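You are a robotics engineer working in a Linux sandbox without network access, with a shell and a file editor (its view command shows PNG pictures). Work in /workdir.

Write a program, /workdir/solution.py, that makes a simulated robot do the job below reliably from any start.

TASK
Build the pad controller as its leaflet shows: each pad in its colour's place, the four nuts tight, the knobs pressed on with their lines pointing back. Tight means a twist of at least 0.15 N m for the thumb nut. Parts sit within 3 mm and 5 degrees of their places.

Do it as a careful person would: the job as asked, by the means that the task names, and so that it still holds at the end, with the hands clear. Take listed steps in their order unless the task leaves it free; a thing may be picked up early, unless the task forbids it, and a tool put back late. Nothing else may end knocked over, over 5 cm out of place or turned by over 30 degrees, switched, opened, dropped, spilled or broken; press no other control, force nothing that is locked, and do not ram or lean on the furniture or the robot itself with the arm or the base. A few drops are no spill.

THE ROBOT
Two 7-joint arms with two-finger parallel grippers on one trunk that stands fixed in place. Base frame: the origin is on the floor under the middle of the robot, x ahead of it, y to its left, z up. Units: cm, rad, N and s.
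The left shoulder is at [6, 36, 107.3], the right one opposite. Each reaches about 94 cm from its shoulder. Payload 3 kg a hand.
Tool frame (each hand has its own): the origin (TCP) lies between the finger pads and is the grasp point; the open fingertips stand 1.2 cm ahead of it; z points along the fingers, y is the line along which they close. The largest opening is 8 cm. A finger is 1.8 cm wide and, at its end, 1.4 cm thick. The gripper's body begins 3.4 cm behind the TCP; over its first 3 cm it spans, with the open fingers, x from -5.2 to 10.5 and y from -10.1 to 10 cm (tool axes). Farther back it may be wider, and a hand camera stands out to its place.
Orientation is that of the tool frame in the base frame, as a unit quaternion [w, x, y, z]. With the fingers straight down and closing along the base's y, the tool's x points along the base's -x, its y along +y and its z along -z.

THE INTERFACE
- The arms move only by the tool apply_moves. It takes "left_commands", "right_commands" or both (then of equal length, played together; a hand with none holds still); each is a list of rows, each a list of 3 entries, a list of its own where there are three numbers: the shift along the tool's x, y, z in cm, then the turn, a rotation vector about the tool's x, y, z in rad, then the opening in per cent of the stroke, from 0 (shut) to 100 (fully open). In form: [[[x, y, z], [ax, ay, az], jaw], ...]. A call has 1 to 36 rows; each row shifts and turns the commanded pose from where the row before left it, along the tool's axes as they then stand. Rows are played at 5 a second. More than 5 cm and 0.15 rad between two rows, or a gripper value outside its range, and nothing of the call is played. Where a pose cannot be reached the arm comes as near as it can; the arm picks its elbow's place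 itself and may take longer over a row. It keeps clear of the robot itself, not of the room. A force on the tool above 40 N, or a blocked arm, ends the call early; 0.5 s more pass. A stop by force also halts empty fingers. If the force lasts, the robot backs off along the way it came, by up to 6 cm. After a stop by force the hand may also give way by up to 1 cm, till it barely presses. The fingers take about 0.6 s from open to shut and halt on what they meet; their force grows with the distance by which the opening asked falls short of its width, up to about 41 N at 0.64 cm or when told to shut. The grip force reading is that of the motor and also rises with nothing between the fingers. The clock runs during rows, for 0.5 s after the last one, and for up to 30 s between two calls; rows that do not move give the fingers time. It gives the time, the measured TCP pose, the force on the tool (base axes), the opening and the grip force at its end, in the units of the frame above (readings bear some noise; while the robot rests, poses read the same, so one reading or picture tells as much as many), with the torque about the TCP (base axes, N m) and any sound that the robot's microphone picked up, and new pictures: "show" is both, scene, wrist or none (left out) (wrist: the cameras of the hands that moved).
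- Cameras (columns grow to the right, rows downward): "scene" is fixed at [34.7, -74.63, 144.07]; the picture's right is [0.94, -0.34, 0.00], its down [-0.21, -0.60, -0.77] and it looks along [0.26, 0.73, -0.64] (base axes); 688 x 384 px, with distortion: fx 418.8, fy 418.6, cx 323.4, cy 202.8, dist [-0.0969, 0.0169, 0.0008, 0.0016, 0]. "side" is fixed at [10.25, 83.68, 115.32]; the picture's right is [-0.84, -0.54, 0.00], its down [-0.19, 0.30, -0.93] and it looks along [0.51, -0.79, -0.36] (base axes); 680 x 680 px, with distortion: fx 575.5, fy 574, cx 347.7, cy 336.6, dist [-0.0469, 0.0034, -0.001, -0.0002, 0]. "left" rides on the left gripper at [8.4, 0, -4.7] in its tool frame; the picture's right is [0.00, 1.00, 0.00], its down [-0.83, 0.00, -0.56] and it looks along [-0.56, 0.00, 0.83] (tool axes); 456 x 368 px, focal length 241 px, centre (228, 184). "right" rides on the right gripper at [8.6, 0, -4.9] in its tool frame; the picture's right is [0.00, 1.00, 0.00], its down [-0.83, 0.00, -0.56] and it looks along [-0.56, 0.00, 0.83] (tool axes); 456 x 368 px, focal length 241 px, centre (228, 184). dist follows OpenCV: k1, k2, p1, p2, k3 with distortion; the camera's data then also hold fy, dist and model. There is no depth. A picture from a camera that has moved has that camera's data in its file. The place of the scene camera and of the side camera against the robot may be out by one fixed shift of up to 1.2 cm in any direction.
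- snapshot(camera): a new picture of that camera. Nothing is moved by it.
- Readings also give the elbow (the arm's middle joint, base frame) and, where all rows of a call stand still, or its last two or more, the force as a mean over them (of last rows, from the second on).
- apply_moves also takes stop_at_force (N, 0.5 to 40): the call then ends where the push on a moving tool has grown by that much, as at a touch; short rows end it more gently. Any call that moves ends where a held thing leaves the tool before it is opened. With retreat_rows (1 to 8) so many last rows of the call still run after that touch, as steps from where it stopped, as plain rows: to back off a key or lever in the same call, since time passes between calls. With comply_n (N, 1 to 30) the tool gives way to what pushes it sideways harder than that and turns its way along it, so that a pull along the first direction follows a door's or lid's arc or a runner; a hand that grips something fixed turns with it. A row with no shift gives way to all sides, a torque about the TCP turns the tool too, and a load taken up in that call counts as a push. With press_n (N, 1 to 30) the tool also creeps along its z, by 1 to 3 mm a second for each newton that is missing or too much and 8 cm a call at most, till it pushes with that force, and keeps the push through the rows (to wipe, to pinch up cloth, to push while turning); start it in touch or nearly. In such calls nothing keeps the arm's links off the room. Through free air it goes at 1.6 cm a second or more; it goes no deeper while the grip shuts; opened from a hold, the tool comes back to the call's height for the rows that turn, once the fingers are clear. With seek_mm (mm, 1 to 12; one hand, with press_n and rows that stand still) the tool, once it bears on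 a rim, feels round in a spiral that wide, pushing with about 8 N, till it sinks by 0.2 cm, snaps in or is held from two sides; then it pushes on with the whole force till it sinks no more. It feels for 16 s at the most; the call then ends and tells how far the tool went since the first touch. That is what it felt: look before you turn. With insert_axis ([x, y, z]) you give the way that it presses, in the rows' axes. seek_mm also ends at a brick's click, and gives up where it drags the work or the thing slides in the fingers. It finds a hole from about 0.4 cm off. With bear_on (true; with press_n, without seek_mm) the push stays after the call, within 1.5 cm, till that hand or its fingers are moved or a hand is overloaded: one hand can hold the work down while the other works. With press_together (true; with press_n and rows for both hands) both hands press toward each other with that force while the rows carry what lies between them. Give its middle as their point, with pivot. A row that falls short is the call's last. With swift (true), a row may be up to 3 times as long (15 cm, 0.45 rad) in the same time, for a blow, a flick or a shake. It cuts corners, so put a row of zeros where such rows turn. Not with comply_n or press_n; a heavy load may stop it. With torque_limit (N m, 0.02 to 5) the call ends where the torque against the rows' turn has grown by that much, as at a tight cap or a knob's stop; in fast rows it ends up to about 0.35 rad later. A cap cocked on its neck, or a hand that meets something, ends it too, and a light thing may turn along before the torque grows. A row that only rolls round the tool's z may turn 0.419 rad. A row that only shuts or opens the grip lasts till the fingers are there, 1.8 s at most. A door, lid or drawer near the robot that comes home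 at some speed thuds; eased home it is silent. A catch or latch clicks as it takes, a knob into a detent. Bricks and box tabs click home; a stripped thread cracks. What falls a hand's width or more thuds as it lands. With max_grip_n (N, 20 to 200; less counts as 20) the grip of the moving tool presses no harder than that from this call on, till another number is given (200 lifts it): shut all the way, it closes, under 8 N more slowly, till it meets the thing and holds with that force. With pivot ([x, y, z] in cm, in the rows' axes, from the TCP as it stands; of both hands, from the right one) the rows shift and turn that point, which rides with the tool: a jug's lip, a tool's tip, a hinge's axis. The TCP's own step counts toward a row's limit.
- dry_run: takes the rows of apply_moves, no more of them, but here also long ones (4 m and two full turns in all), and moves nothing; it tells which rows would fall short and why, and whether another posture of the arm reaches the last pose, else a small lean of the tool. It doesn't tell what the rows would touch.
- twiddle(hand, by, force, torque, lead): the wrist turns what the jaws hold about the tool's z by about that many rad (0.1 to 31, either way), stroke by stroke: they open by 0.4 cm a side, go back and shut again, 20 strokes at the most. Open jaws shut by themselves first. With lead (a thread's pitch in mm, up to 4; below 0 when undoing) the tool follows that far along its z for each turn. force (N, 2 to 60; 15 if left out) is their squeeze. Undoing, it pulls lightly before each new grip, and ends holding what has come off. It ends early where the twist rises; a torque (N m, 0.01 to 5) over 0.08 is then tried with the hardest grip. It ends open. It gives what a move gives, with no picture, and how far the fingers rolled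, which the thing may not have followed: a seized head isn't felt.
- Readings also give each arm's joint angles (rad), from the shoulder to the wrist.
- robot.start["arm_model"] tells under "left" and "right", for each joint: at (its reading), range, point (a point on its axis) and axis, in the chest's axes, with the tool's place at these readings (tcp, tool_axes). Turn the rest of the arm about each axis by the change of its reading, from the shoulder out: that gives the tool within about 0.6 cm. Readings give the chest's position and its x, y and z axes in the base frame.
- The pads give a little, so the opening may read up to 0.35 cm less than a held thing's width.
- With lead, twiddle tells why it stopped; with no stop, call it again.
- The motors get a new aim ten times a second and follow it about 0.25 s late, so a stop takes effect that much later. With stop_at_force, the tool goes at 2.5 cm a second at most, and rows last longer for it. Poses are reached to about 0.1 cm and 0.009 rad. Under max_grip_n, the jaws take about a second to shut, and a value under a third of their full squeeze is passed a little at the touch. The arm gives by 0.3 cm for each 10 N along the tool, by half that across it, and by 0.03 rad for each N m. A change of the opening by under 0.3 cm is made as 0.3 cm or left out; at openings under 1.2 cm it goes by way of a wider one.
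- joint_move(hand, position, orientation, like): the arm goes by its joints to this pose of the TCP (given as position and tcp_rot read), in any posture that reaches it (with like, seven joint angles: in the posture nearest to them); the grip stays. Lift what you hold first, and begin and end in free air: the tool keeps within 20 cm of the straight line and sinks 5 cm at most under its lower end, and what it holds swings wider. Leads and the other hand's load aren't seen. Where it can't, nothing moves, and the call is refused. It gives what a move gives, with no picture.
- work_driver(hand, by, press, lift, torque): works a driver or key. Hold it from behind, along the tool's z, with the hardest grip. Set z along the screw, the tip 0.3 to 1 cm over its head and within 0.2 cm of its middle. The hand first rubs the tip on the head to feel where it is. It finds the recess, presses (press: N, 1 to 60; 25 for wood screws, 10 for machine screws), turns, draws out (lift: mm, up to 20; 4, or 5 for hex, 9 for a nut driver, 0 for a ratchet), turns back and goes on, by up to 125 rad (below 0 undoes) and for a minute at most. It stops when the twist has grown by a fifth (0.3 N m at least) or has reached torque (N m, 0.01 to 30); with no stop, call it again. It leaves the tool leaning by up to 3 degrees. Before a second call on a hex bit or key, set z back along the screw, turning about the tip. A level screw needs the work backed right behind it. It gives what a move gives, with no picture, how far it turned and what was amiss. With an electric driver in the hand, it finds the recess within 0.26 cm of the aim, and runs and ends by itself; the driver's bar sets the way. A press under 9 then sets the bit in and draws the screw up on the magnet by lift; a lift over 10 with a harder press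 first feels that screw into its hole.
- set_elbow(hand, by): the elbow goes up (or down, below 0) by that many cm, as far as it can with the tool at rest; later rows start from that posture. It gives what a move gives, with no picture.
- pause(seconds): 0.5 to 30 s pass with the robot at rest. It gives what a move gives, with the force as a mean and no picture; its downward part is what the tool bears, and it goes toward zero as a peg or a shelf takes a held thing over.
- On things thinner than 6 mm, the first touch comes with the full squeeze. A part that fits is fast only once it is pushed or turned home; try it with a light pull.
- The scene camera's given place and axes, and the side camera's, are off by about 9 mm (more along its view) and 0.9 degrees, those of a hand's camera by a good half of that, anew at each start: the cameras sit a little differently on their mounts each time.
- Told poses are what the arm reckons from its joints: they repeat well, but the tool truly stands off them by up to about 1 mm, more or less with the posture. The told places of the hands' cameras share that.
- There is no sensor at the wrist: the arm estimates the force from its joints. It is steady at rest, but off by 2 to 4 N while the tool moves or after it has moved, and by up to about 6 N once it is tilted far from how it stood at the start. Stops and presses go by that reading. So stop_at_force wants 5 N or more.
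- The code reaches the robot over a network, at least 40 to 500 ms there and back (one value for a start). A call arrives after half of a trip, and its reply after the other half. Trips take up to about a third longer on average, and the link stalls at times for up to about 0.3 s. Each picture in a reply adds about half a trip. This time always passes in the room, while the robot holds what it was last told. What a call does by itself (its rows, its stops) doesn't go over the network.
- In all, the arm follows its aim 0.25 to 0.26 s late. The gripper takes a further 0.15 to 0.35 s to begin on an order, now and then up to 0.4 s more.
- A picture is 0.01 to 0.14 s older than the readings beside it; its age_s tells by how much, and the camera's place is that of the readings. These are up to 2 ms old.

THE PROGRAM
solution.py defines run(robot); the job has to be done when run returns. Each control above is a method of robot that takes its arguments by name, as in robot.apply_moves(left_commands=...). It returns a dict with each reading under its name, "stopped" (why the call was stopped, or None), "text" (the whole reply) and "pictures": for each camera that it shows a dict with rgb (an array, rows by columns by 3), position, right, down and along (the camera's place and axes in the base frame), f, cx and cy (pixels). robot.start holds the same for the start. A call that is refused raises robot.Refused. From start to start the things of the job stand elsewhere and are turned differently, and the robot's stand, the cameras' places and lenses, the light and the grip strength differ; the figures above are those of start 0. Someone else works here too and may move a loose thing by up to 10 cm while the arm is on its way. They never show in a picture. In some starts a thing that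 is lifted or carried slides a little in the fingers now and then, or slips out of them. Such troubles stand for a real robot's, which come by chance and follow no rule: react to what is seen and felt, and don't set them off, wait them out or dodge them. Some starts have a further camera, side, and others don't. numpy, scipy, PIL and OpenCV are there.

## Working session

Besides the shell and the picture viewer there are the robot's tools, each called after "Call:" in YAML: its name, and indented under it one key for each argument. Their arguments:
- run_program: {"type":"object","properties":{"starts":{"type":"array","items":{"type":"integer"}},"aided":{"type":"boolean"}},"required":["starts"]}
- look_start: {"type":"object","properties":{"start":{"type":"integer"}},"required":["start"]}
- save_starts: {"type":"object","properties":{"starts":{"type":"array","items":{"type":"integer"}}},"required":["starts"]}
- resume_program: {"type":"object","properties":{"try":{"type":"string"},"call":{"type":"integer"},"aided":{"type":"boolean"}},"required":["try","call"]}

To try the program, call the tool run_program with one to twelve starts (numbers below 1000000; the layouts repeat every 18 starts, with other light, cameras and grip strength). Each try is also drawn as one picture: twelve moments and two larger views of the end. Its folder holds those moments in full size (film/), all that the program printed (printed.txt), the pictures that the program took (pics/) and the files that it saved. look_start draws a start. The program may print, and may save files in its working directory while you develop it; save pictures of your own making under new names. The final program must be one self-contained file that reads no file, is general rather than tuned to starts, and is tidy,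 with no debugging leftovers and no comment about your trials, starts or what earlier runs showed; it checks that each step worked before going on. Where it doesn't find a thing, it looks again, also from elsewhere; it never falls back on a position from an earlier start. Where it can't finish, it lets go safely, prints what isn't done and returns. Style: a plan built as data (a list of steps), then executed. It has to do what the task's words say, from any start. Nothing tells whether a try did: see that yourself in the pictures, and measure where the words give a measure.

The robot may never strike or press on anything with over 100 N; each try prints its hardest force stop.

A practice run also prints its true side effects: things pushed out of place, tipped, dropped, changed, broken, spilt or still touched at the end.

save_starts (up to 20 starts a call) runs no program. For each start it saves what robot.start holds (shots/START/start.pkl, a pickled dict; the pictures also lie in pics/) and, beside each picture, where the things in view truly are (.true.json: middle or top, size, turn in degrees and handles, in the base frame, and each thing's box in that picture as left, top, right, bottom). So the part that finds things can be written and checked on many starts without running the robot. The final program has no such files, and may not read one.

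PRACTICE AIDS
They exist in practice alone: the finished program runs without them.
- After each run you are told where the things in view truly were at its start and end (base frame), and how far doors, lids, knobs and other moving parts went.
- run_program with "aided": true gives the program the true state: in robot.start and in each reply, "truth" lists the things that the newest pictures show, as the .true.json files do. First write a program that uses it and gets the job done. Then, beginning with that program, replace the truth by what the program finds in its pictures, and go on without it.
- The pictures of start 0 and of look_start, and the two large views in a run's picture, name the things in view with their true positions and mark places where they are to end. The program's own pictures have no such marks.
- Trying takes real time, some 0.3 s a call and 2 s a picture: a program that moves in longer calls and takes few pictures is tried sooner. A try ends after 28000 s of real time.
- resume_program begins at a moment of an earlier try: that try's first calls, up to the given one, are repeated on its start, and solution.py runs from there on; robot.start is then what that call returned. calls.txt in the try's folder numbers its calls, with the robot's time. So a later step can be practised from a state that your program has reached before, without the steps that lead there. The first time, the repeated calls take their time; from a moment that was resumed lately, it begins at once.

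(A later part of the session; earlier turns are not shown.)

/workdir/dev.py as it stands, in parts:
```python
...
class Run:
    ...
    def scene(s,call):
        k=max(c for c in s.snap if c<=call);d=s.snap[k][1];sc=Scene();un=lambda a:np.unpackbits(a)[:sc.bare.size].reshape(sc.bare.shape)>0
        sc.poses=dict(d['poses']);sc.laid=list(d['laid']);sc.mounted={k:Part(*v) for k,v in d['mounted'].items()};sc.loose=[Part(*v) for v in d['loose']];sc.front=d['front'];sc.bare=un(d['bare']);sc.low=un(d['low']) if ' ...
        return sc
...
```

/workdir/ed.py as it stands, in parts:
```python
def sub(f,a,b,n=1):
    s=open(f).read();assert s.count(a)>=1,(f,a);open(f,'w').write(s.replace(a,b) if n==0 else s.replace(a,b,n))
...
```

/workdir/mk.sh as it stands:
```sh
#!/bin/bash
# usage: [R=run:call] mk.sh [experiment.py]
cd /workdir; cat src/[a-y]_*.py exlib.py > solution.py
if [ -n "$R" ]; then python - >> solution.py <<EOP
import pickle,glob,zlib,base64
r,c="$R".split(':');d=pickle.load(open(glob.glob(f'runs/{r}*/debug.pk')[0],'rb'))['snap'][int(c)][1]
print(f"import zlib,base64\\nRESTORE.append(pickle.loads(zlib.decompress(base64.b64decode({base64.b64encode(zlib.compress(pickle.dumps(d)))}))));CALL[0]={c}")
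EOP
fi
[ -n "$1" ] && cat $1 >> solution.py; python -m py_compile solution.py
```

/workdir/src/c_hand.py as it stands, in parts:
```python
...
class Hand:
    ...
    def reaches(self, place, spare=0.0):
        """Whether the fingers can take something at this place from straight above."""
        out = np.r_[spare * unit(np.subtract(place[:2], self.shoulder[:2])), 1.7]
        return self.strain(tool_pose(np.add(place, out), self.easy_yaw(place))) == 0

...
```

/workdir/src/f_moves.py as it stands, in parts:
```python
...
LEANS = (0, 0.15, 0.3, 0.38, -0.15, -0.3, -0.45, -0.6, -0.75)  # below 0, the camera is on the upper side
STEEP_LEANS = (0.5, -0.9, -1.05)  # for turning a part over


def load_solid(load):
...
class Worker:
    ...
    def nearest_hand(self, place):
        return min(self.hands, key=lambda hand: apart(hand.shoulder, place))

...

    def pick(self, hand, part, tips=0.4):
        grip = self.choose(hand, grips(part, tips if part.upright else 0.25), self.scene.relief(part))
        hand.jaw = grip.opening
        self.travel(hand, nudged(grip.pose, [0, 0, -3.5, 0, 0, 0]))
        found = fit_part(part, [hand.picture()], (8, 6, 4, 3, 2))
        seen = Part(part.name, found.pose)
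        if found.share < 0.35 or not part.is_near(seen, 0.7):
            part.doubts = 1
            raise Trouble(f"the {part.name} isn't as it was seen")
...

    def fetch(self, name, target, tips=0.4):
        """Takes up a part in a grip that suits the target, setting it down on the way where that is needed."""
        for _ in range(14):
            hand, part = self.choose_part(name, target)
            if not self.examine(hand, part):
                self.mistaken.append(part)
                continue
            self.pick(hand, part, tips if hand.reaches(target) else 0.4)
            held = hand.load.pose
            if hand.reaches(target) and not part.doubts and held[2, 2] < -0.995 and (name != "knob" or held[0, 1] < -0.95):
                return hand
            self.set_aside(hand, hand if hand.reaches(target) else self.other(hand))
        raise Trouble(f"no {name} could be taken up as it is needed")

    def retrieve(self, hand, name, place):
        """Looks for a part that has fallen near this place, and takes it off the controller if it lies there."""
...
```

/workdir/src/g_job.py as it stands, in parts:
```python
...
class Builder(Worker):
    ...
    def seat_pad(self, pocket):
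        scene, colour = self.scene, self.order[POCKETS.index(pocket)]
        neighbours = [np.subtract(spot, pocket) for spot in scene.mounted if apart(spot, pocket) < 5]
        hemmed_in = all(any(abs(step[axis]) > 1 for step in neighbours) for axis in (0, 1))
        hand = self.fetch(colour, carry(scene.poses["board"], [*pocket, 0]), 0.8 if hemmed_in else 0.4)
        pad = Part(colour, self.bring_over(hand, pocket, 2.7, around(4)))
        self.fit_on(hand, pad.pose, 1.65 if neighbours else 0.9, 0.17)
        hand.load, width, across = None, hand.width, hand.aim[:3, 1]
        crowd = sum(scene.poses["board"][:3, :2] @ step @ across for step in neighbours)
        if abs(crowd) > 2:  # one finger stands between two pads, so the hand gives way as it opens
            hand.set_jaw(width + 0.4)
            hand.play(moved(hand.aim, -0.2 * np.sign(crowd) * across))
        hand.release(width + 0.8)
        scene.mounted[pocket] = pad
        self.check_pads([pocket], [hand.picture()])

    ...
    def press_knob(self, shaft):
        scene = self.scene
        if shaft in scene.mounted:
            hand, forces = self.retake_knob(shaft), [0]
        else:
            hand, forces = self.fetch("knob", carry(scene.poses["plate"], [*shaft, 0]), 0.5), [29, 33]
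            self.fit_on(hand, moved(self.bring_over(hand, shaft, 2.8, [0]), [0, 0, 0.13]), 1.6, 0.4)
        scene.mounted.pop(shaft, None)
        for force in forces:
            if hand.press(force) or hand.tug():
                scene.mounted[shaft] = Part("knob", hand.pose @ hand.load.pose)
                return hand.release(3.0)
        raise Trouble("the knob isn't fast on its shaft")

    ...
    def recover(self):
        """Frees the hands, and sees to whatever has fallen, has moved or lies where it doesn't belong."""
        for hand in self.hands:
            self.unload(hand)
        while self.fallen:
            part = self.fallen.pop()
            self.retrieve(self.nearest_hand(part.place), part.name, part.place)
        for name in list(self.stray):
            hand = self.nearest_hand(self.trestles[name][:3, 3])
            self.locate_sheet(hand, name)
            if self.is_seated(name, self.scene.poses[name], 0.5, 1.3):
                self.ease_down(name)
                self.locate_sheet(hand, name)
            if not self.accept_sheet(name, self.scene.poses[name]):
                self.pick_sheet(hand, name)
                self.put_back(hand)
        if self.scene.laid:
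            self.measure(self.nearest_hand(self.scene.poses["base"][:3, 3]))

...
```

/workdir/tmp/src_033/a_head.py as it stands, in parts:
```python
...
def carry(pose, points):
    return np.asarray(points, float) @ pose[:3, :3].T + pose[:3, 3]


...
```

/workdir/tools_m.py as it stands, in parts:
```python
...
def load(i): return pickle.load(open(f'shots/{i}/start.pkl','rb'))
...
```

```bash
cd /workdir; cat > t11.py <<'EOF'
import pickle,glob,numpy as np
np.set_printoptions(precision=3,suppress=True,linewidth=200)
for f in sorted(glob.glob('runs/03[2-4]_start*/debug.pk')):
    s=pickle.load(open(f,'rb'))['snap'];d=s[sorted(s)[2]][1]
    print(f[5:16],*[f"rise {h[2]:+.3f} err {h[0][:3]}" for h in d['hands']])
EOF
python t11.py; sed -n '/^class Lens/,/^def sample/p;/^def fit(/,$p' src/b_picture.py | head -150; grep -n "Lens" src/*.py
```

```text
032_start36 rise -0.064 err [ 0.221 -0.024  0.348] rise -0.125 err [-0.058  0.068  0.001]
032_start37 rise +0.070 err [-0.513  0.072 -0.843] rise -0.078 err [-0.222  0.1    0.284]
032_start38 rise -0.070 err [-0.481 -0.082 -0.773] rise -0.012 err [0.302 0.035 0.864]
032_start39 rise +0.011 err [0.269 0.313 0.072] rise -0.047 err [-0.269  0.524 -0.546]
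032_start40 rise +0.038 err [ 0.208 -0.125  0.633] rise -0.075 err [-0.103  0.463 -0.262]
032_start41 rise -0.086 err [-0.061 -0.218 -0.212] rise +0.015 err [0.488 0.372 0.993]
032_start44 rise +0.002 err [0.29  0.098 0.913] rise -0.082 err [-0.334  0.195  0.018]
032_start46 rise +0.022 err [ 0.429 -0.079  0.335] rise -0.033 err [ 0.148 -0.223 -0.822]
032_start47 rise -0.021 err [ 0.751  0.066 -0.25 ] rise -0.054 err [ 0.014 -0.291 -0.508]
032_start48 rise +0.036 err [0.072 0.107 1.325] rise -0.064 err [0.402 0.166 0.215]
032_start51 rise -0.020 err [ 0.176 -0.021  0.551] rise -0.105 err [ 0.23  -0.019 -0.189]
032_start53 rise +0.021 err [ 0.675  0.611 -0.185] rise -0.155 err [0.076 0.221 0.569]
033_start54 rise +0.005 err [ 0.374 -0.105  0.429] rise +0.045 err [-0.18  -0.665 -0.393]
033_start55 rise +0.131 err [ 0.337 -0.2    0.279] rise -0.145 err [ 0.024 -0.24   0.504]
033_start56 rise +0.044 err [-0.448  0.228  1.115] rise -0.030 err [-0.021 -0.035 -0.105]
033_start57 rise +0.032 err [ 0.402  0.48  -0.098] rise +0.016 err [-0.239  0.472  0.756]
033_start58 rise -0.043 err [-0.106 -0.386 -0.076] rise +0.063 err [ 0.204  0.381 -0.049]
033_start59 rise +0.025 err [ 0.26  -0.212 -0.401] rise -0.097 err [ 0.015 -0.308  0.541]
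033_start60 rise -0.055 err [-0.017  0.371 -0.111] rise -0.019 err [-0.044  0.392  0.25 ]
033_start63 rise -0.059 err [-0.434 -0.033 -1.242] rise -0.116 err [-0.706 -0.26   0.152]
033_start65 rise -0.118 err [-0.195 -0.137  0.239] rise -0.089 err [-0.516 -0.182 -0.846]
033_start68 rise -0.095 err [ 0.2    0.114 -0.234] rise -0.072 err [-0.3    0.148 -0.392]
033_start70 rise -0.018 err [-0.353  0.287  0.775] rise -0.051 err [-0.623 -0.171  0.386]
033_start71 rise -0.001 err [-0.199 -0.169 -0.036] rise -0.136 err [ 0.189  0.679 -0.352]
034_start42 rise +0.001 err [-0.534 -0.036 -0.659] rise -0.070 err [-0.493 -0.048 -1.003]
034_start43 rise +0.054 err [ 0.775  0.323 -0.761] rise +0.012 err [-0.203  0.309  0.446]
034_start45 rise +0.055 err [-0.087 -0.415 -0.706] rise -0.084 err [ 0.294  0.216 -0.37 ]
034_start49 rise +0.001 err [ 0.098  0.366 -0.395] rise +0.133 err [-0.546 -0.229  0.702]
034_start50 rise +0.061 err [ 0.295  0.142 -0.488] rise -0.093 err [ 0.385 -0.166 -0.101]
034_start52 rise -0.001 err [ 0.098 -0.399 -0.01 ] rise +0.023 err [0.072 0.052 0.492]
class Lens:
    """What is learnt of a hand's camera: how it sits off its told place, and its white balance."""
    error: np.ndarray
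    gains: np.ndarray


class Picture:
    def __init__(self, data, lens, place, opening):
        axes = Rotation.from_matrix(np.stack([data["right"], data["down"], data["along"]], axis=1)).as_matrix()
        self.lens, self.tool, self.opening = lens, pose_of(place, axes @ MOUNT[:3, :3].T), opening
        self.focal, self.middle = data["f"], np.array([data["cx"], data["cy"]])
        self.raw = (data["rgb"].astype(np.float32) / 255) ** 2.2
        self.tones = {}

    @property
    def light(self):
        return self.raw * self.lens.gains.astype(np.float32)

    @property
    def told(self):
        return self.tool @ MOUNT

    @property
    def eye(self):
        return nudged(self.told, self.lens.error)

    def toned(self, tone):
        if tone not in self.tones:
            self.tones[tone] = tone(cv2.GaussianBlur(self.light, (0, 0), 0.5))
        return self.tones[tone]

    @cached_property
    def labels(self):
        logs = np.log(cv2.GaussianBlur(self.light, (0, 0), 0.8) + 0.002)
        chroma = logs[..., [0, 2]] - logs[..., 1:2]
        labels = np.argmin([((chroma - centre) ** 2).sum(axis=-1) for centre in np.float32([*CHROMAS.values()])], 0)
        wood = logs[labels == COLOURS.index("wood"), 1]
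        dark = logs[..., 1] < (np.percentile(wood, 35) if len(wood) else -2.8) + 0.7
        return np.where(dark & (labels == COLOURS.index("white")), COLOURS.index("black"), labels)

    def shows(self, *colours):
        return np.isin(self.labels, [COLOURS.index(colour) for colour in colours])

    def cover(self, solids):
        """Where convex solids, each given by its corners, show in the picture."""
        mask = np.zeros(self.raw.shape[:2], np.uint8)
        for solid in solids:
            if carry(inverse(self.eye), solid)[:, 2].min() > 0.5:
                cv2.fillConvexPoly(mask, cv2.convexHull(self.project(solid).astype(np.int32)), 1)
        return mask > 0

    @cached_property
    def woodwork(self):
        """Where wooden things show; they are redder than the table."""
        hue = np.log(cv2.GaussianBlur(self.light, (0, 0), 2.5) + 0.002) @ np.float32([1, -1.7, 0.7])
        wood = self.shows("wood") & (self.raw[..., 0] < 0.65)
        return opened(wood & (hue > (np.median(hue[wood]) if wood.any() else 0) + 0.075), 7)

    def project(self, points, eye=None):
        seen = carry(inverse(self.eye if eye is None else eye), points)
        return self.middle + self.focal * seen[..., :2] / np.maximum(seen[..., 2:], 0.1)

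    def on_level(self, pixels, z):
        rays = np.insert((np.asarray(pixels, float) - self.middle) / self.focal, 2, 1.0, axis=-1) @ self.eye[:3, :3].T
        return self.eye[:3, 3] + rays * (z - self.eye[2, 3]) / np.minimum(rays[..., 2:], -1e-3)

    def free(self, hidden=()):
        """1 where neither the gripper nor one of the hidden solids shows."""
        solids = list(hidden)
        for side in (-1, 1):
            inner = self.opening / 2 - 0.15
            tip = corners((-1.1, 1.1), (side * inner, side * (inner + 1.75)), (-0.9, TIP + 0.15))
            root = corners((-1.4, 1.4), (side * inner, side * (inner + 3.1)), (-3.6,))
            solids.append(carry(self.tool, np.vstack([tip, root])))
        return cv2.erode(np.uint8(~self.cover(solids)), np.ones((7, 7), np.uint8), borderValue=0)


def white_balance(pictures):
    """The gains that make the gripper's fingers grey."""
    whites = []
    for picture in pictures:
        fingers = picture.raw[cv2.erode(1 - picture.free(), np.ones((15, 15), np.uint8), borderValue=0) > 0]
        whites.append(np.median(fingers[fingers.mean(axis=1) > np.percentile(fingers.mean(axis=1), 60)], axis=0))
    white = np.median(whites, axis=0)
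    return white[1] / white


def opened(mask, size):
    """The mask without what is thinner than size."""
    return cv2.morphologyEx(np.uint8(mask), cv2.MORPH_OPEN, np.ones((size, size), np.uint8)) > 0


def solid_patches(mask, size=3):
    """The mask without what is thinner than size, and with its small holes filled."""
    return ~opened(~opened(mask, size), 7)


def grown(mask, size):
    return cv2.dilate(np.uint8(mask), np.ones((size, size), np.uint8)) > 0


def sample(image, pixels):
def fit(shape, pose, pictures, freedoms=LEVEL, spans=(6, 3, 2, 1.5), hidden=(), calibrate=False, tone=np.asarray):
    """Moves the pose till the shape lies on the pictures' edges; with calibrate, the camera on its mount too.

    The shape is a table of edge samples, or a function that gives one for a pose and a picture.
    """
    count = len(freedoms)
    images = [(picture.toned(tone), picture.free(hidden)) for picture in pictures]
    stiffness = np.array([0.2, 0.2, 0.2, 10, 10, 10])[list(freedoms)]
    if calibrate:
        stiffness = np.r_[stiffness, 1, 1, 1, 30, 30, 30]

    def state(values):
        change = np.zeros(6)
        change[list(freedoms)] = values[:count]
        return swung(pose, change), values[count:] if calibrate else 0

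    def misses(values):
        place, drift = state(values)
        return np.concatenate([
            ((edge_pixels(edges, place, picture, nudged(picture.told, picture.lens.error + drift))[0] - found.pixels)
             * found.normals).sum(axis=1)[found.good] for edges, picture, found in zip(shapes, pictures, finds)])

    for span in spans:
        shapes = [shape(pose, picture) if callable(shape) else shape for picture in pictures]
        finds = [search_edges(edges, pose, picture, *image, span)
                 for edges, picture, image in zip(shapes, pictures, images)]
        values = np.zeros(len(stiffness))
        miss = misses(values)
        if len(miss) < 8:
            return Fit(pose, 0.0, 0)
        slopes = np.stack([(misses(1e-4 * row) - miss) / 1e-4 for row in np.eye(len(values))], axis=1)
        for scale in np.geomspace(span, max(0.3, span / 6), 8):
            weighed = slopes / (1 + ((miss + slopes @ values) / scale) ** 2)[:, None]
            values = -np.linalg.solve(weighed.T @ slopes + np.diag(stiffness ** 2), weighed.T @ miss)
        hits = int((abs(misses(values)) < 0.9).sum())
        pose, drift = state(values)
        pictures[0].lens.error = pictures[0].lens.error + drift
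    return Fit(pose, hits / sum(found.seen.sum() for found in finds), hits)


def board_shape():
    edges = [square((0, 0), SHEET, 0, 16, GREEN, 1), square((0, -2.2), (9.22, 4.82), GRID_HEIGHT, 12, BRIGHT, 1)]
    edges += [square(pocket, (1.78, 1.78), GRID_HEIGHT, 6, -BRIGHT, -1) for pocket in POCKETS]
    return np.vstack(edges + [circle(stud, 0.4, 0, 12, -GREEN, -1) for stud in STUDS])


def plate_shape():
    edges = [square((0, 0), SHEET, 0, 36, BRIGHT, 1)]
src/b_picture.py:11:class Lens:
src/c_hand.py:20:        self.lens, self.rise, self.load = Lens(np.zeros(6), np.ones(3)), 0.0, None
```

```bash
cd /workdir; sed -n '618,651p' runs/034_start49/log.txt | cut -c1-170; echo; sed -n '330,358p' runs/034_start45/log.txt | cut -c1-170
```

```text
 442 == recover
 442 > retrieve right yellow [54.986 -0.077 76.416]
 443     mv r travel [55.01  4.35 93.16] e [-0.03  0.03  0.06] [-0.    -0.    -0.006] F [0.4 0.3 0.7] w 7.99 g 0.1 q 0.5 0.7 0.4 1.4 -0.6 1.6 -0.5
 444   pic right look<retrieve [55.010 4.340 93.153 y1.552 t-0.011 -0.564]
 444 > examine right yellow[54.876 -0.056 75.760 y1.594 t0.000 0.000]?1
 445     mv r travel [54.92  4.33 91.61] e [-0.03 -0.01  0.  ] [-0.001  0.    -0.001] F [0.4 0.7 0.8] w 7.99 g 0.0 q 0.5 0.8 0.4 1.4 -0.6 1.6 -0.5
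 446   pic right look<examine [54.940 4.320 91.623 y1.551 t-0.011 -0.564]
 447     mv r travel [53.6   0.78 86.45] e [ 0.01  0.04 -0.04] [-0.006 -0.     0.006] F [-0.6  0.7  0.8] w 7.99 g 0.1 q 0.4 0.5 0.3 2.0 -0.2 0.7 1.4
 448   pic right look<examine [53.600 0.780 86.473 y-0.577 t-0.000 -0.005]
 449     mv r travel [54.67 -1.68 86.46] e [ 0.03 -0.08 -0.03] [ 0.005 -0.003 -0.004] F [-0.9  1.9  0.7] w 7.99 g 0.0 q 0.0 0.5 0.6 2.0 -0.4 0.7 -0.5
 450   pic right look<examine [54.680 -1.680 86.463 y1.413 t0.002 0.006]
 451     mv r travel [56.3   0.33 86.54] e [-0.03  0.01  0.05] [-0.002  0.002 -0.   ] F [-2.  -0.2 -0.6] w 7.99 g 0.0 q -0.2 0.8 0.9 1.9 -0.8 0.9 -2.3
 452   pic right look<examine [56.310 0.330 86.553 y-2.866 t-0.001 -0.002]
 452   anyway yellow [54.941 -0.021 75.986 y1.595 t0.067 0.031] tilt 0.07 share 0.72 192 true [55.   0.  76.8] 2.0 tilt 0 [76.1, 77.6]
 452 > pick right yellow[54.941 -0.021 75.986 y1.595 t0.067 0.031]?1
 453     mv r travel [55.05  0.04 81.34] e [0.03 0.02 0.01] [-0.004  0.002 -0.002] F [-0.6  1.4  1.4] w 3.15 g 0.0 q -0.1 0.8 0.8 1.9 -0.8 0.8 -2.0
 454   pic right pick<g [55.060 0.030 81.353 y-3.118 t-0.002 -0.003]
 454   part pick yellow [55.237 -0.055 75.986 y1.585 t0.067 0.031] d [ 0.295 -0.035  0.   ] -0.010 share 0.61 42 true [55.   0.  76.8] 2.0 tilt 0 [76.1, 77.6]
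 455     mv r pick [55.35 -0.03 80.  ] e [ 0.03 -0.01 -0.03] [-0.002 -0.002  0.002] F [-0.7  0.6  1.2] w 3.15 g 0.0 q -0.1 0.8 0.8 1.9 -0.8 0.8 -2.0
 456   STOP apply_moves stopped in row 6 (right hand): the force on the tool changed by as much as was asked; the commanded pose now lies on the row's line, as far along 
 456     mv r pick [55.3   0.   78.56] e [-0.02  0.02  0.73] [-0.008 -0.002  0.002] F [-0.9 -0.9  3.7] w 3.15 g 0.0 q -0.1 0.8 0.8 1.9 -0.9 0.8 -2.0
 457     mv r lower [55.31 -0.02 78.53] e [ 0.   -0.01  0.22] [-0.002 -0.    -0.   ] F [-2.5  0.   8.4] w 3.11 g 0.0 q -0.1 0.9 0.8 1.9 -0.9 0.8 -2.0
 457 > wiggle [55.317 -0.018 77.830 y-3.125 t0.000 0.000] 0.15 0.02
 458     mv r wiggle [55.4   0.01 78.55] e [0.08 0.03 0.24] [-0.002 -0.004 -0.006] F [-1.3 -0.5  8.2] w 3.15 g 0.8 q -0.1 0.8 0.8 1.9 -0.9 0.7 -2.0
 459     mv r lower [55.39  0.01 78.54] e [0.11 0.04 0.48] [-0.002 -0.     0.002] F [-1.9  0.9 12.1] w 3.15 g 0.3 q -0.1 0.9 0.8 1.9 -0.9 0.7 -2.0
 460     mv r lower [55.39  0.03 78.52] e [0.14 0.07 0.69] [-0.006 -0.002  0.002] F [-2.4  0.  16. ] w 3.15 g 0.9 q -0.1 0.9 0.8 1.9 -0.9 0.8 -2.0
 460 > wiggle [55.317 -0.018 77.830 y-3.125 t0.000 0.000] 0.3 0.02
 461     mv r wiggle [55.34  0.07 78.38] e [0.02 0.09 0.08] [ 0.008  0.002 -0.006] F [-1.9  2.3  4.1] w 3.07 g 0.0 q -0.1 0.9 0.8 1.9 -0.9 0.7 -2.0
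 462     mv r lower [55.33  0.05 78.35] e [0.02 0.1  0.3 ] [ 0.006  0.    -0.004] F [-0.5  3.1  7.7] w 3.07 g 0.2 q -0.1 0.9 0.7 1.9 -0.9 0.7 -2.0
 463     mv r set_jaw [55.32  0.07 78.25] e [0.01 0.12 0.2 ] [ 0.006 -0.002 -0.002] F [-1.1  4.1  7. ] w 3.03 g 0.1 q -0.1 0.9 0.7 1.9 -0.9 0.7 -2.0
 464     mv r release [55.34 -0.12 78.83] e [ 0.03 -0.07 -0.02] [ 0.006  0.    -0.006] F [-0.6  1.7 -0.3] w 3.11 g 0.0 q -0.1 0.8 0.8 1.9 -0.8 0.7 -2.0
 465     mv r release [55.35 -0.05 82.03] e [ 0.04  0.   -0.02] [ 0.006  0.    -0.004] F [-0.1  0.6 -0.4] w 3.15 g 0.0 q -0.1 0.8 0.8 1.9 -0.8 0.8 -2.0
 465 !! in recover the fingers didn't close on the yellow
 465 == recover

 251     mv r travel [66.04 -4.55 86.47] e [ 0.05 -0.   -0.03] [-0.    -0.     0.002] F [ 1.1  0.6 -1.1] w 8.0 g 0.0 q 0.2 0.7 0.3 1.7 -0.2 0.8 -2.7
 252   pic right look<examine [66.040 -4.550 86.476 y-3.006 t0.001 -0.000]
 252   anyway yellow [64.448 -4.752 75.874 y1.590 t0.117 0.026] tilt 0.12 share 0.81 226 true [64.4 -4.7 76.7] -90.0 tilt 6 [75.8, 77.6]
 252 > pick right yellow[64.448 -4.752 75.874 y1.590 t0.117 0.026]?1
 253     mv r travel [64.54 -4.73 81.17] e [-0.04 -0.01  0.02] [ 0.002 -0.002 -0.   ] F [ 0.6  2.  -0.2] w 3.04 g 0.1 q 0.3 0.7 0.3 1.7 -0.3 0.7 -2.5
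 254   pic right pick<g [64.540 -4.730 81.196 y-3.119 t0.002 0.001]
 254   part pick yellow [64.397 -4.729 75.874 y1.599 t0.116 0.027] d [-0.051  0.024  0.   ] 0.009 share 0.83 57 true [64.4 -4.7 76.7] -90.0 tilt 6 [75.8, 77.6]
 255     mv r pick [64.5  -4.66 79.91] e [-0.03  0.04  0.06] [ 0.002 -0.002  0.001] F [0.5 0.8 0.8] w 3.04 g 0.1 q 0.3 0.7 0.3 1.7 -0.3 0.7 -2.5
 256   STOP apply_moves stopped in row 5 (right hand): the force on the tool changed by as much as was asked; the commanded pose now lies on the row's line, as far along 
 256     mv r pick [64.55 -4.71 78.3 ] e [ 0.02 -0.01  0.65] [ 0.002 -0.002  0.001] F [2.1 2.3 1. ] w 3.0 g 0.0 q 0.3 0.8 0.2 1.7 -0.3 0.7 -2.5
 257     mv r lower [64.52 -4.74 78.25] e [-0.02 -0.03  0.2 ] [-0.004  0.006  0.   ] F [3.9 2.4 3. ] w 3.0 g 0.0 q 0.3 0.8 0.2 1.7 -0.3 0.7 -2.5
 257 > wiggle [64.529 -4.699 77.648 y-3.110 t0.000 0.000] 0.15 0.02
 258     mv r wiggle [64.53 -4.74 78.12] e [ 0.   -0.04  0.09] [-0.006  0.004  0.001] F [1.9 3.  3.9] w 3.0 g 0.1 q 0.3 0.8 0.3 1.7 -0.3 0.7 -2.5
 259     mv r lower [64.55 -4.74 78.07] e [ 0.02 -0.06  0.29] [-0.006  0.004 -0.001] F [0.9 1.2 6.7] w 3.0 g 0.1 q 0.3 0.8 0.3 1.7 -0.3 0.7 -2.5
 260     mv r lower [64.58 -4.7  77.98] e [ 0.06 -0.03  0.33] [-0.006  0.002 -0.003] F [ 0.8 -0.1  8.9] w 3.0 g 0.0 q 0.3 0.8 0.2 1.7 -0.3 0.7 -2.5
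 260 > wiggle [64.529 -4.699 77.648 y-3.110 t0.000 0.000] 0.3 0.02
 261     mv r wiggle [64.56 -4.74 77.85] e [ 0.03 -0.04  0.09] [-0.004  0.008 -0.001] F [-1.6  1.6  1.4] w 3.0 g 0.0 q 0.3 0.8 0.3 1.7 -0.3 0.7 -2.5
 262     mv r lower [64.56 -4.74 77.83] e [ 0.04 -0.06  0.18] [-0.004  0.008  0.001] F [-1.3  1.4  2.4] w 3.0 g 0.1 q 0.3 0.8 0.3 1.7 -0.3 0.7 -2.5
 263     mv r set_jaw [64.56 -4.74 77.82] e [ 0.04 -0.06  0.17] [-0.004  0.008 -0.001] F [-0.9  2.1  2.2] w 2.85 g 17.1 q 0.3 0.8 0.3 1.7 -0.3 0.7 -2.5
 264     mv r pick [64.48 -4.78 78.75] e [-0.04 -0.1   0.1 ] [-0.004  0.008 -0.001] F [-0.1  2.4  0.1] w 2.85 g 16.9 q 0.2 0.8 0.3 1.7 -0.3 0.7 -2.5
 264 > set_aside right right
 265   STOP apply_moves stopped in row 8 (right hand): the held thing left the tool; the commanded pose is now the measured one None
 265     mv r travel [56.84 -6.02 77.66] e [-0.04 -0.03  0.02] [-0.006  0.004 -0.   ] F [ 2.9 -0.9  1.3] w 2.46 g 0.1 q 0.4 0.6 0.1 2.1 -0.4 0.3 -2.2
 265 !! in recover the right hand didn't get where it was sent
 265 == recover
 266     mv r unload [56.89 -6.   80.62] e [ 0.05  0.02 -0.04] [-0. -0. -0.] F [ 0.4  2.7 -1.1] w 0.0 g 33.9 q 0.4 0.5 0.2 2.1 -0.4 0.4 -2.3
 266 !! in recover the yellow has slipped out of the fingers
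 266 == recover
 266 > retrieve right yellow [57.006 -6.016 79.422]
```

```bash
cd /workdir; sed -n '470,606p' runs/034_start42/log.txt | grep -vE "pic |fit locate_sheet.*share 0\.[0-4]" | cut -c1-140 | awk '!/fit locate_sheet/ || ++n%5==0' | head -90
```

```text
 355     mv r settle [69.72  3.02 79.36] e [0.04 0.01 0.02] [ 0.006 -0.     0.004] F [-0.3 -0.8 -3.7] w 1.2 g 24.5 q 0.3 1.0 0.3 1.3 -0.3 0.
 356     mv r settle [69.7   3.03 79.34] e [ 0.02  0.02 -0.  ] [-0.     0.004  0.004] F [ 0.3 -1.2 -3.2] w 1.2 g 25.1 q 0.3 1.0 0.3 1.3 -0.3
 357     mv r settle [69.7   3.03 79.38] e [0.02 0.02 0.04] [-0.006 -0.002 -0.006] F [ 0.5 -1.7 -3.1] w 1.2 g 24.9 q 0.3 1.0 0.3 1.3 -0.3 0.
 358     mv r settle [69.64  2.97 79.33] e [-0.04 -0.04 -0.01] [ 0.002 -0.    -0.   ] F [ 0.7 -1.4 -2.4] w 1.2 g 24.7 q 0.3 1.0 0.3 1.3 -0.3
 359     mv r lower [69.64  3.   79.03] e [-0.03 -0.   -0.05] [ 0.003 -0.    -0.   ] F [ 1.5 -0.9 -2.1] w 1.2 g 24.3 q 0.3 1.0 0.3 1.3 -0.3 
 360     mv r lower [69.67  3.   78.84] e [-0.02 -0.01  0.01] [ 0.003 -0.    -0.   ] F [ 1.3 -1.3 -1. ] w 1.2 g 24.7 q 0.3 1.0 0.3 1.3 -0.3 
 361     mv r lower [69.66  2.98 78.56] e [-0.03 -0.03 -0.02] [ 0.003 -0.    -0.   ] F [ 1.1 -1.4 -0.9] w 1.2 g 24.6 q 0.3 1.0 0.3 1.3 -0.3 
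 362     mv r lower [69.69  3.05 78.47] e [-0.01  0.03  0.06] [ 0.003  0.004 -0.   ] F [ 1.7 -1.   1.4] w 1.2 g 24.9 q 0.3 1.0 0.3 1.3 -0.3 
 363     mv r set_jaw [69.7   3.05 78.43] e [0.   0.03 0.02] [ 0.003  0.004 -0.   ] F [ 1.6 -1.   3. ] w 1.81 g 0.4 q 0.3 1.0 0.3 1.2 -0.3 0
 364     mv r release [69.69  3.02 79.19] e [-0.01 -0.   -0.02] [ 0.003  0.004 -0.   ] F [ 0.9 -0.7  0.1] w 1.81 g 0.1 q 0.3 1.0 0.3 1.3 -0.
 365     mv r release [69.69  2.99 82.45] e [-0.01 -0.02  0.04] [ 0.003  0.004 -0.   ] F [ 1.2 -1.2 -1.4] w 1.81 g 0.0 q 0.3 1.0 0.3 1.3 -0.
 367     mv r travel [68.54  2.13 88.52] e [ 0.03  0.06 -0.02] [ 0.005 -0.002 -0.005] F [-0.4 -1.6 -1.2] w 8.0 g 0.2 q 0.6 0.8 -0.1 1.3 0.1 
 368   fit lay_sheet 404 [69.634 3.030 77.190 y-1.569 t0.094 0.002] d [-0.005  0.004  0.49 ] -0.001 share 0.96 374
 368 !! the plate doesn't lie flat on the base
 368 == recover
 368 > locate_sheet right plate
 369     mv r travel [69.15  3.65 96.29] e [-0.03  0.03 -0.01] [-0.002  0.001  0.002] F [-0.1 -1.8  1.4] w 8.0 g 0.1 q 0.7 0.7 -0.0 1.3 -0.4
 371     mv r travel [63.79  2.25 96.26] e [0.   0.03 0.01] [-0.003 -0.002 -0.001] F [ 0.2 -2.5 -0.6] w 8.0 g 0.0 q 0.7 0.6 -0.2 1.5 0.2 1.2
 373     mv r travel [70.89  2.05 97.01] e [-0.03  0.03  0.  ] [ 0.    -0.001  0.004] F [-1.1 -2.4  0.8] w 8.0 g 0.1 q 0.5 0.7 0.1 1.4 -0.4 
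 375     mv r travel [67.22  6.77 96.59] e [ 0.03  0.01 -0.01] [-0.002 -0.002 -0.003] F [ 0.6 -3.3  3.2] w 8.0 g 0.1 q 0.8 0.8 -0.1 1.1 -0.6
 376   fit locate_sheet 404 [69.649 3.006 77.176 y-1.570 t0.094 -0.000] d [0.149 0.006 2.176] 0.001 share 0.97 738
 376   fit locate_sheet 404 [69.649 3.006 77.176 y-1.570 t0.094 -0.000] d [0.149 0.006 0.676] 0.001 share 0.97 738
 376   fit locate_sheet 404 [69.649 3.006 77.177 y-1.570 t0.094 -0.000] d [ 0.149  0.006 -0.823] 0.001 share 0.97 738
 376 > ease_down plate
 377     mv r travel [ 35.09 -53.07 104.94] e [ 0.09 -0.07 -0.06] [-0.     0.004  0.004] F [-0.3 -2.8 -1. ] w 8.0 g 0.2 q 0.1 -0.8 -0.6 2.7 
 378     mv l travel [69.91 13.7  79.84] e [ 0.16  0.09 -0.03] [-0.001 -0.001  0.006] F [ 0.  -1.2 -0.1] w 0.0 g 7.0 q 0.3 0.8 0.0 1.7 -0.0 
 379     mv l lower [69.89 13.7  79.66] e [0.11 0.08 0.06] [-0.001 -0.001  0.002] F [-0.9 -1.   1.2] w 0.0 g 7.1 q 0.3 0.8 0.0 1.7 -0.0 0.7 
 380     mv l lower [69.81 13.63 79.41] e [0.08 0.04 0.06] [-0.001 -0.001  0.002] F [-1.8 -1.4  0.9] w 0.0 g 6.5 q 0.3 0.8 0.0 1.7 -0.0 0.7 
 381     mv l lower [69.81 13.63 79.15] e [0.11 0.05 0.05] [-0.001 -0.001  0.002] F [-1.3 -0.9  0.5] w 0.0 g 6.7 q 0.3 0.8 0.0 1.7 -0.0 0.7 
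 382     mv l lower [69.8  13.63 78.89] e [0.12 0.06 0.04] [-0.001 -0.001  0.002] F [-1.1 -0.6  0.8] w 0.0 g 6.6 q 0.3 0.8 0.0 1.7 -0.1 0.7 
 383     mv l lower [69.81 13.63 78.59] e [ 0.15  0.07 -0.01] [-0.001 -0.001  0.002] F [-0.9 -0.6  0.9] w 0.0 g 6.7 q 0.3 0.8 0.0 1.7 -0.1 0
 384     mv l lower [69.81 13.61 78.52] e [0.18 0.06 0.17] [-0.001 -0.001  0.002] F [-0.3 -0.6  3.7] w 0.0 g 6.7 q 0.3 0.8 0.0 1.7 -0.1 0.7 
 384 > wiggle [69.750 13.606 77.900 y-1.570 t0.000 0.000] 0.15 0.0
 385     mv l wiggle [69.89 13.64 78.48] e [0.14 0.03 0.18] [-0.003 -0.003 -0.001] F [ 1.4 -0.7  2.9] w 0.0 g 7.2 q 0.3 0.8 0.0 1.7 -0.0 0.7
 386     mv l lower [69.83 13.64 78.36] e [0.14 0.05 0.31] [-0.003 -0.003 -0.004] F [ 0.5 -0.8  5.5] w 0.0 g 6.8 q 0.3 0.8 0.0 1.7 -0.0 0.7 
 386 > wiggle [69.750 13.606 77.900 y-1.570 t0.000 0.000] 0.3 0.0
 387     mv l wiggle [69.92 13.67 78.41] e [0.17 0.06 0.27] [-0.003 -0.003 -0.004] F [-0.1  0.2  3.5] w 0.0 g 7.4 q 0.3 0.8 0.0 1.7 -0.0 0.7
 388     mv l lower [69.9  13.68 78.33] e [0.22 0.1  0.44] [-0.004 -0.004 -0.001] F [-1.3  1.9  6.9] w 0.0 g 6.7 q 0.3 0.8 0.0 1.7 -0.0 0.7 
 389     mv l set_jaw [69.9  13.68 78.32] e [0.22 0.1  0.43] [-0.004 -0.004 -0.001] F [-1.5  2.   7.1] w 0.0 g 7.1 q 0.3 0.8 0.0 1.7 -0.0 0.
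 390     mv l release [69.72 13.62 78.61] e [ 0.04  0.04 -0.08] [-0.001 -0.001 -0.004] F [-0.4 -0.5 -0.7] w 0.0 g 7.0 q 0.3 0.8 0.0 1.7 -0.0
 391     mv l release [69.73 13.63 81.93] e [0.05 0.05 0.04] [-0.001 -0.001 -0.004] F [-0.6  1.1  0.3] w 0.0 g 6.8 q 0.3 0.7 0.0 1.7 -0.0 0.
 392     mv l travel [69.81 -7.56 79.85] e [ 0.04  0.03 -0.02] [ 0.001  0.001 -0.001] F [-0.6 -0.8  0.2] w 0.0 g 6.4 q 0.6 1.1 0.1 1.1 -0.1 
 393     mv l lower [69.81 -7.55 79.52] e [ 0.03  0.04 -0.09] [ 0.001  0.001 -0.   ] F [-0.2  0.   0.9] w 0.0 g 6.9 q 0.6 1.1 0.1 1.1 -0.1 1
 394     mv l lower [69.82 -7.53 79.33] e [ 0.05  0.08 -0.03] [ 0.001  0.001 -0.   ] F [-0.3  0.6  1.3] w 0.0 g 6.4 q 0.6 1.1 0.1 1.1 -0.1 1
 395     mv l lower [69.75 -7.65 79.08] e [ 0.   -0.02 -0.03] [ 0.001  0.001 -0.   ] F [-1.1  0.8  2.2] w 0.0 g 6.8 q 0.6 1.1 0.1 1.0 -0.1 1
 396     mv l lower [69.85 -7.55 78.85] e [ 0.09  0.06 -0.01] [ 0.001  0.001 -0.   ] F [-1.   0.3  1.7] w 0.0 g 6.9 q 0.6 1.1 0.1 1.0 -0.1 1
 397     mv l lower [69.79 -7.66 78.61] e [ 0.07 -0.03  0.  ] [ 0.001  0.001 -0.   ] F [0.1 0.1 0.5] w 0.0 g 6.7 q 0.6 1.1 0.1 1.0 -0.1 1.0 
 398     mv l lower [69.79 -7.66 78.46] e [ 0.07 -0.06  0.1 ] [ 0.001  0.003 -0.   ] F [-0.7 -0.5  2.4] w 0.0 g 6.8 q 0.6 1.1 0.1 1.0 -0.1 1
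 399     mv l lower [69.76 -7.59 78.17] e [ 0.05 -0.02  0.06] [ 0.001  0.003 -0.   ] F [-2.  -1.1  3. ] w 0.0 g 6.6 q 0.6 1.1 0.1 1.0 -0.1 1
 400     mv l lower [69.77 -7.6  78.09] e [ 0.05 -0.02  0.23] [ 0.001  0.001 -0.   ] F [-3.4  0.6  6.5] w 0.0 g 6.6 q 0.6 1.1 0.1 1.0 -0.1 1
 400 > wiggle [69.773 -7.594 77.900 y-1.570 t0.000 0.000] 0.15 0.0
 401     mv l wiggle [69.9  -7.59 78.1 ] e [0.13 0.   0.23] [ 0.003  0.003 -0.001] F [-3.2  0.3  6.9] w 0.0 g 6.8 q 0.6 1.1 0.1 1.0 -0.1 1.0
 402     mv l lower [69.89 -7.59 78.1 ] e [0.17 0.01 0.3 ] [ 0.001  0.001 -0.001] F [-0.7 -1.3  5.9] w 0.0 g 6.7 q 0.6 1.1 0.1 1.0 -0.1 1.0 
 402 > wiggle [69.773 -7.594 77.900 y-1.570 t0.000 0.000] 0.3 0.0
 403     mv l wiggle [69.93 -7.6  78.09] e [ 0.16 -0.01  0.21] [ 0.003 -0.003 -0.001] F [-0.7 -2.4  3.9] w 0.0 g 6.4 q 0.6 1.1 0.1 1.0 -0.1 
 404     mv l lower [69.93 -7.6  78.08] e [ 0.22 -0.01  0.45] [ 0.003 -0.003  0.   ] F [-1.8  0.5  8.8] w 0.0 g 6.6 q 0.6 1.1 0.1 1.0 -0.1 1
 405     mv l set_jaw [69.93 -7.6  78.08] e [ 0.22 -0.01  0.45] [ 0.003 -0.003  0.   ] F [-1.9  0.2  9. ] w 0.0 g 6.7 q 0.6 1.1 0.1 1.0 -0.1
 406     mv l release [69.76 -7.52 78.36] e [ 0.05  0.07 -0.07] [0.003 0.    0.002] F [-1.3  0.1 -2.2] w 0.0 g 6.5 q 0.6 1.1 0.1 1.0 -0.1 1.
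 407     mv l release [69.74 -7.62 81.65] e [ 0.03 -0.03  0.02] [ 0.003  0.    -0.001] F [ 0.2  0.4 -0.5] w 0.0 g 6.8 q 0.6 1.1 0.1 1.1 -0.1
 407 > locate_sheet right plate
 408     mv l travel [ 34.82  52.94 105.1 ] e [-0.18 -0.06  0.1 ] [ 0.006 -0.004  0.002] F [-1.   0.7  0.2] w 0.0 g 6.9 q -0.1 -0.7 -0.4 2.7
 409     mv r travel [70.    2.31 95.87] e [ 0.07 -0.03  0.08] [ 0.007 -0.003 -0.001] F [ 1.1  1.  -1.9] w 8.0 g 0.0 q 0.6 0.7 -0.1 1.3 0.6 
 411     mv r travel [64.08  2.21 96.33] e [ 0.04 -0.02  0.08] [-0.005 -0.     0.002] F [ 1.1 -1.4 -1.1] w 8.0 g 0.1 q 0.6 0.6 -0.1 1.4 0.1 
 413     mv r travel [71.16  1.96 97.  ] e [-0.01 -0.05 -0.01] [ 0.003 -0.002 -0.   ] F [-0.1 -1.9  0.4] w 8.0 g 0.0 q 0.5 0.7 0.2 1.4 -0.4 
 415     mv r travel [67.45  6.78 96.57] e [-0.    0.02 -0.03] [-0.004 -0.     0.001] F [ 0.3 -2.  -0.2] w 8.0 g 0.1 q 0.8 0.8 -0.0 1.1 -0.6
 416   fit locate_sheet 404 [69.710 2.988 77.532 y-1.579 t0.027 -0.063] d [-0.04  -0.012  2.532] -0.008 share 0.99 703
 416   fit locate_sheet 404 [69.710 2.988 77.532 y-1.579 t0.027 -0.063] d [-0.04  -0.012  1.032] -0.008 share 0.99 703
 416   fit locate_sheet 404 [69.710 2.988 77.532 y-1.579 t0.027 -0.063] d [-0.04  -0.012 -0.468] -0.008 share 0.99 703
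 416 > pick_sheet right plate
 417     mv r travel [69.77  2.76 81.73] e [-0.06  0.04 -0.09] [-0.     0.003  0.001] F [ 0.3 -0.8 -0.5] w 2.26 g 0.1 q 0.3 1.0 0.4 1.3 -0.3
 418   fit pick_sheet 404 [69.692 2.984 77.499 y-1.579 t0.027 -0.063] d [-0.018 -0.004 -0.033] -0.000 share 0.97 156
 419     mv r settle [69.79  2.91 79.28] e [ 0.05  0.04 -0.02] [-0.     0.003  0.001] F [ 0.1  0.8 -0.9] w 2.26 g 0.1 q 0.3 1.0 0.4 1.3 -0.3
 420     mv r lower [69.78  2.91 78.94] e [0.04 0.01 0.  ] [-0.     0.001 -0.001] F [ 0.8 -0.1 -0.2] w 2.26 g 0.2 q 0.3 1.0 0.4 1.3 -0.3 0.9
 421     mv r lower [69.73  2.85 78.63] e [ 0.02 -0.06  0.04] [-0.     0.001 -0.001] F [0.9 0.6 0.6] w 2.26 g 0.0 q 0.3 1.0 0.4 1.3 -0.3 0.9
 422     mv r lower [69.72  2.94 78.37] e [ 0.01 -0.01  0.07] [ 0.002 -0.001 -0.002] F [ 0.9 -0.4  2.8] w 2.26 g 0.1 q 0.3 1.0 0.4 1.3 -0.3 
 423     mv r ease_off [69.72  2.94 78.37] e [ 0.01 -0.01 -0.  ] [-0.    -0.001 -0.002] F [ 0.9 -0.4  2. ] w 2.26 g 0.1 q 0.3 1.0 0.4 1.3 -0
 424     mv r set_jaw [69.68  2.95 78.39] e [-0.03  0.    0.02] [-0.    -0.001  0.002] F [-0.9 -0.5  1.7] w 1.2 g 25.5 q 0.3 1.0 0.4 1.3 -0.
 425     mv r pick_sheet [69.73  2.93 80.88] e [ 0.02 -0.02  0.01] [-0.     0.001 -0.001] F [ 0.  -1.8 -3.2] w 1.2 g 24.4 q 0.3 1.0 0.4 1.3 
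 425 > put_back right
 426     mv r travel [ 74.49 -20.92  78.59] e [-0.11  0.01 -0.  ] [-0.001 -0.001  0.002] F [ 0.  -2.  -1.9] w 1.2 g 24.8 q 0.2 0.8 0.0 1.5 -
 427     mv r lower [ 74.53 -20.91  78.22] e [-0.05  0.02 -0.02] [-0.001 -0.001  0.001] F [-0.1 -2.  -0.7] w 1.2 g 25.4 q 0.2 0.9 0.0 1.5 -0
 428     mv r lower [ 74.58 -20.92  77.82] e [-0.02  0.02 -0.07] [-0.001 -0.001  0.001] F [-0.2 -1.  -1.6] w 1.2 g 24.7 q 0.2 0.9 0.0 1.5 -0
 429     mv r lower [ 74.6  -20.93  77.48] e [-0.01  0.01 -0.06] [-0.001 -0.001  0.001] F [ 0.1 -1.1 -1.2] w 1.2 g 25.0 q 0.2 0.9 0.0 1.5 -0
 430     mv r lower [ 74.58 -20.92  77.16] e [-0.03  0.03 -0.03] [-0.001 -0.001  0.001] F [ 1.  -1.  -0.6] w 1.2 g 24.7 q 0.2 0.9 0.0 1.5 -0
 431     mv r lower [ 74.61 -20.91  77.15] e [-0.01  0.04  0.26] [ 0.001 -0.002  0.001] F [-0.6 -1.3  3.5] w 1.2 g 25.3 q 0.2 0.9 0.0 1.5 -0
 432     mv r set_jaw [ 74.61 -20.9   77.15] e [-0.01  0.05  0.26] [ 0.001 -0.002  0.001] F [ 0.7 -1.1  0.4] w 1.81 g 0.0 q 0.2 0.9 0.0 1.5 
 433     mv r release [ 74.59 -20.91  77.65] e [-0.03  0.04 -0.04] [ 0.001 -0.002  0.001] F [-0.2  0.  -0.4] w 1.81 g 0.0 q 0.2 0.9 0.0 1.5 
 434     mv r release [ 74.54 -20.94  80.9 ] e [-0.07  0.01  0.01] [ 0.001 -0.002  0.001] F [ 1.4 -1.2 -0.3] w 1.81 g 0.1 q 0.2 0.8 0.0 1.6 
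 434 > measure left
 435     mv r travel [ 34.86 -52.88 104.78] e [-0.14  0.12 -0.22] [ 0.002 -0.002 -0.006] F [ 1.2 -0.1 -1.1] w 1.81 g 0.0 q -0.3 -0.7 -0.2 2.
```

```bash
cd /workdir; cat > p3.py <<'EOF'
from ed import *
sub(F,"def pick(self, hand, part, tips=0.4):","def pick(self, hand, part, tips=GRIP_HEIGHT):")
sub(F,"def fetch(self, name, target, tips=0.4):","def fetch(self, name, target, tips=GRIP_HEIGHT):")
sub(F,"tips if hand.reaches(target) else 0.4)","tips if hand.reaches(target) else GRIP_HEIGHT)")
sub(F,"STEEP_LEANS = (0.5, -0.9, -1.05)  # for turning a part over\n","STEEP_LEANS = (0.5, -0.9, -1.05)  # for turning a part over\nGRIP_HEIGHT = 0.58  # of the fingertips over a part's foot: clear of a pad's flange and of its pocket's rim\n")
sub(G,"0.8 if hemmed_in else 0.4)","0.8 if hemmed_in else GRIP_HEIGHT)")
sub(G,"""self.fetch("knob", carry(scene.poses["plate"], [*shaft, 0]), 0.5)""","""self.fetch("knob", carry(scene.poses["plate"], [*shaft, 0]))""")
sub(G,"""            part = self.fallen.pop()
            self.retrieve(self.nearest_hand(part.place), part.name, part.place)
""","""            part = self.fallen[-1]
            self.retrieve(self.nearest_hand(part.place), part.name, part.place)
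            self.fallen.pop()
""")
EOF
python p3.py; cat ex17.py; ./mk.sh ex17.py; grep -n "def grips" -A8 src/f_moves.py | head -3
```

```text
import random
RNG=[None];DROPS=Counter();P_PART=0.3;P_SHEET=0.75
_travel=Worker.travel
def travel(b,hand,goal,alone=True):
    if RNG[0] is None: RNG[0]=random.Random(int(hand.robot.start['pictures']['left']['rgb'].sum()))
    key=len(b.done)
    if hand.load and DROPS[key]<1 and RNG[0].random()<(P_PART if hand.load.name in KINDS else P_SHEET) and apart(hand.aim[:3,3],goal[:3,3])>6:
        b.park(b.other(hand));DROPS[key]+=1
        rows=hand.rows(b.route(hand,goal),2.5);k=RNG[0].randrange(min(len(rows),34))
        rows=rows[:k+2]
        for r in rows[k:]: r[2]=min(100,(hand.width+0.7)/0.08)
        rows.append([[0,0,0],[0,0,0],rows[-1][2]])
        log('DROP',hand.load.name,k,len(rows))
        hand.read(hand.robot.apply_moves(**{hand.name+'_commands':rows[:36]}))
        for r in rows[:36]: hand.aim=nudged(hand.aim,np.r_[r[0],r[1]])
        if hand.reply['stopped']: hand.aim=hand.pose
        hand.set_jaw(0)
    return _travel(b,hand,goal,alone)
Worker.travel=travel
18:def grips(part, tips):
19-    """Ways to take a part with the fingertips that high over what it lies on; the nearer to its axis, the better."""
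20-    kind, axis, ground = KINDS[part.name], part.pose[:3, 2], part.solid()[:, 2].min()
```

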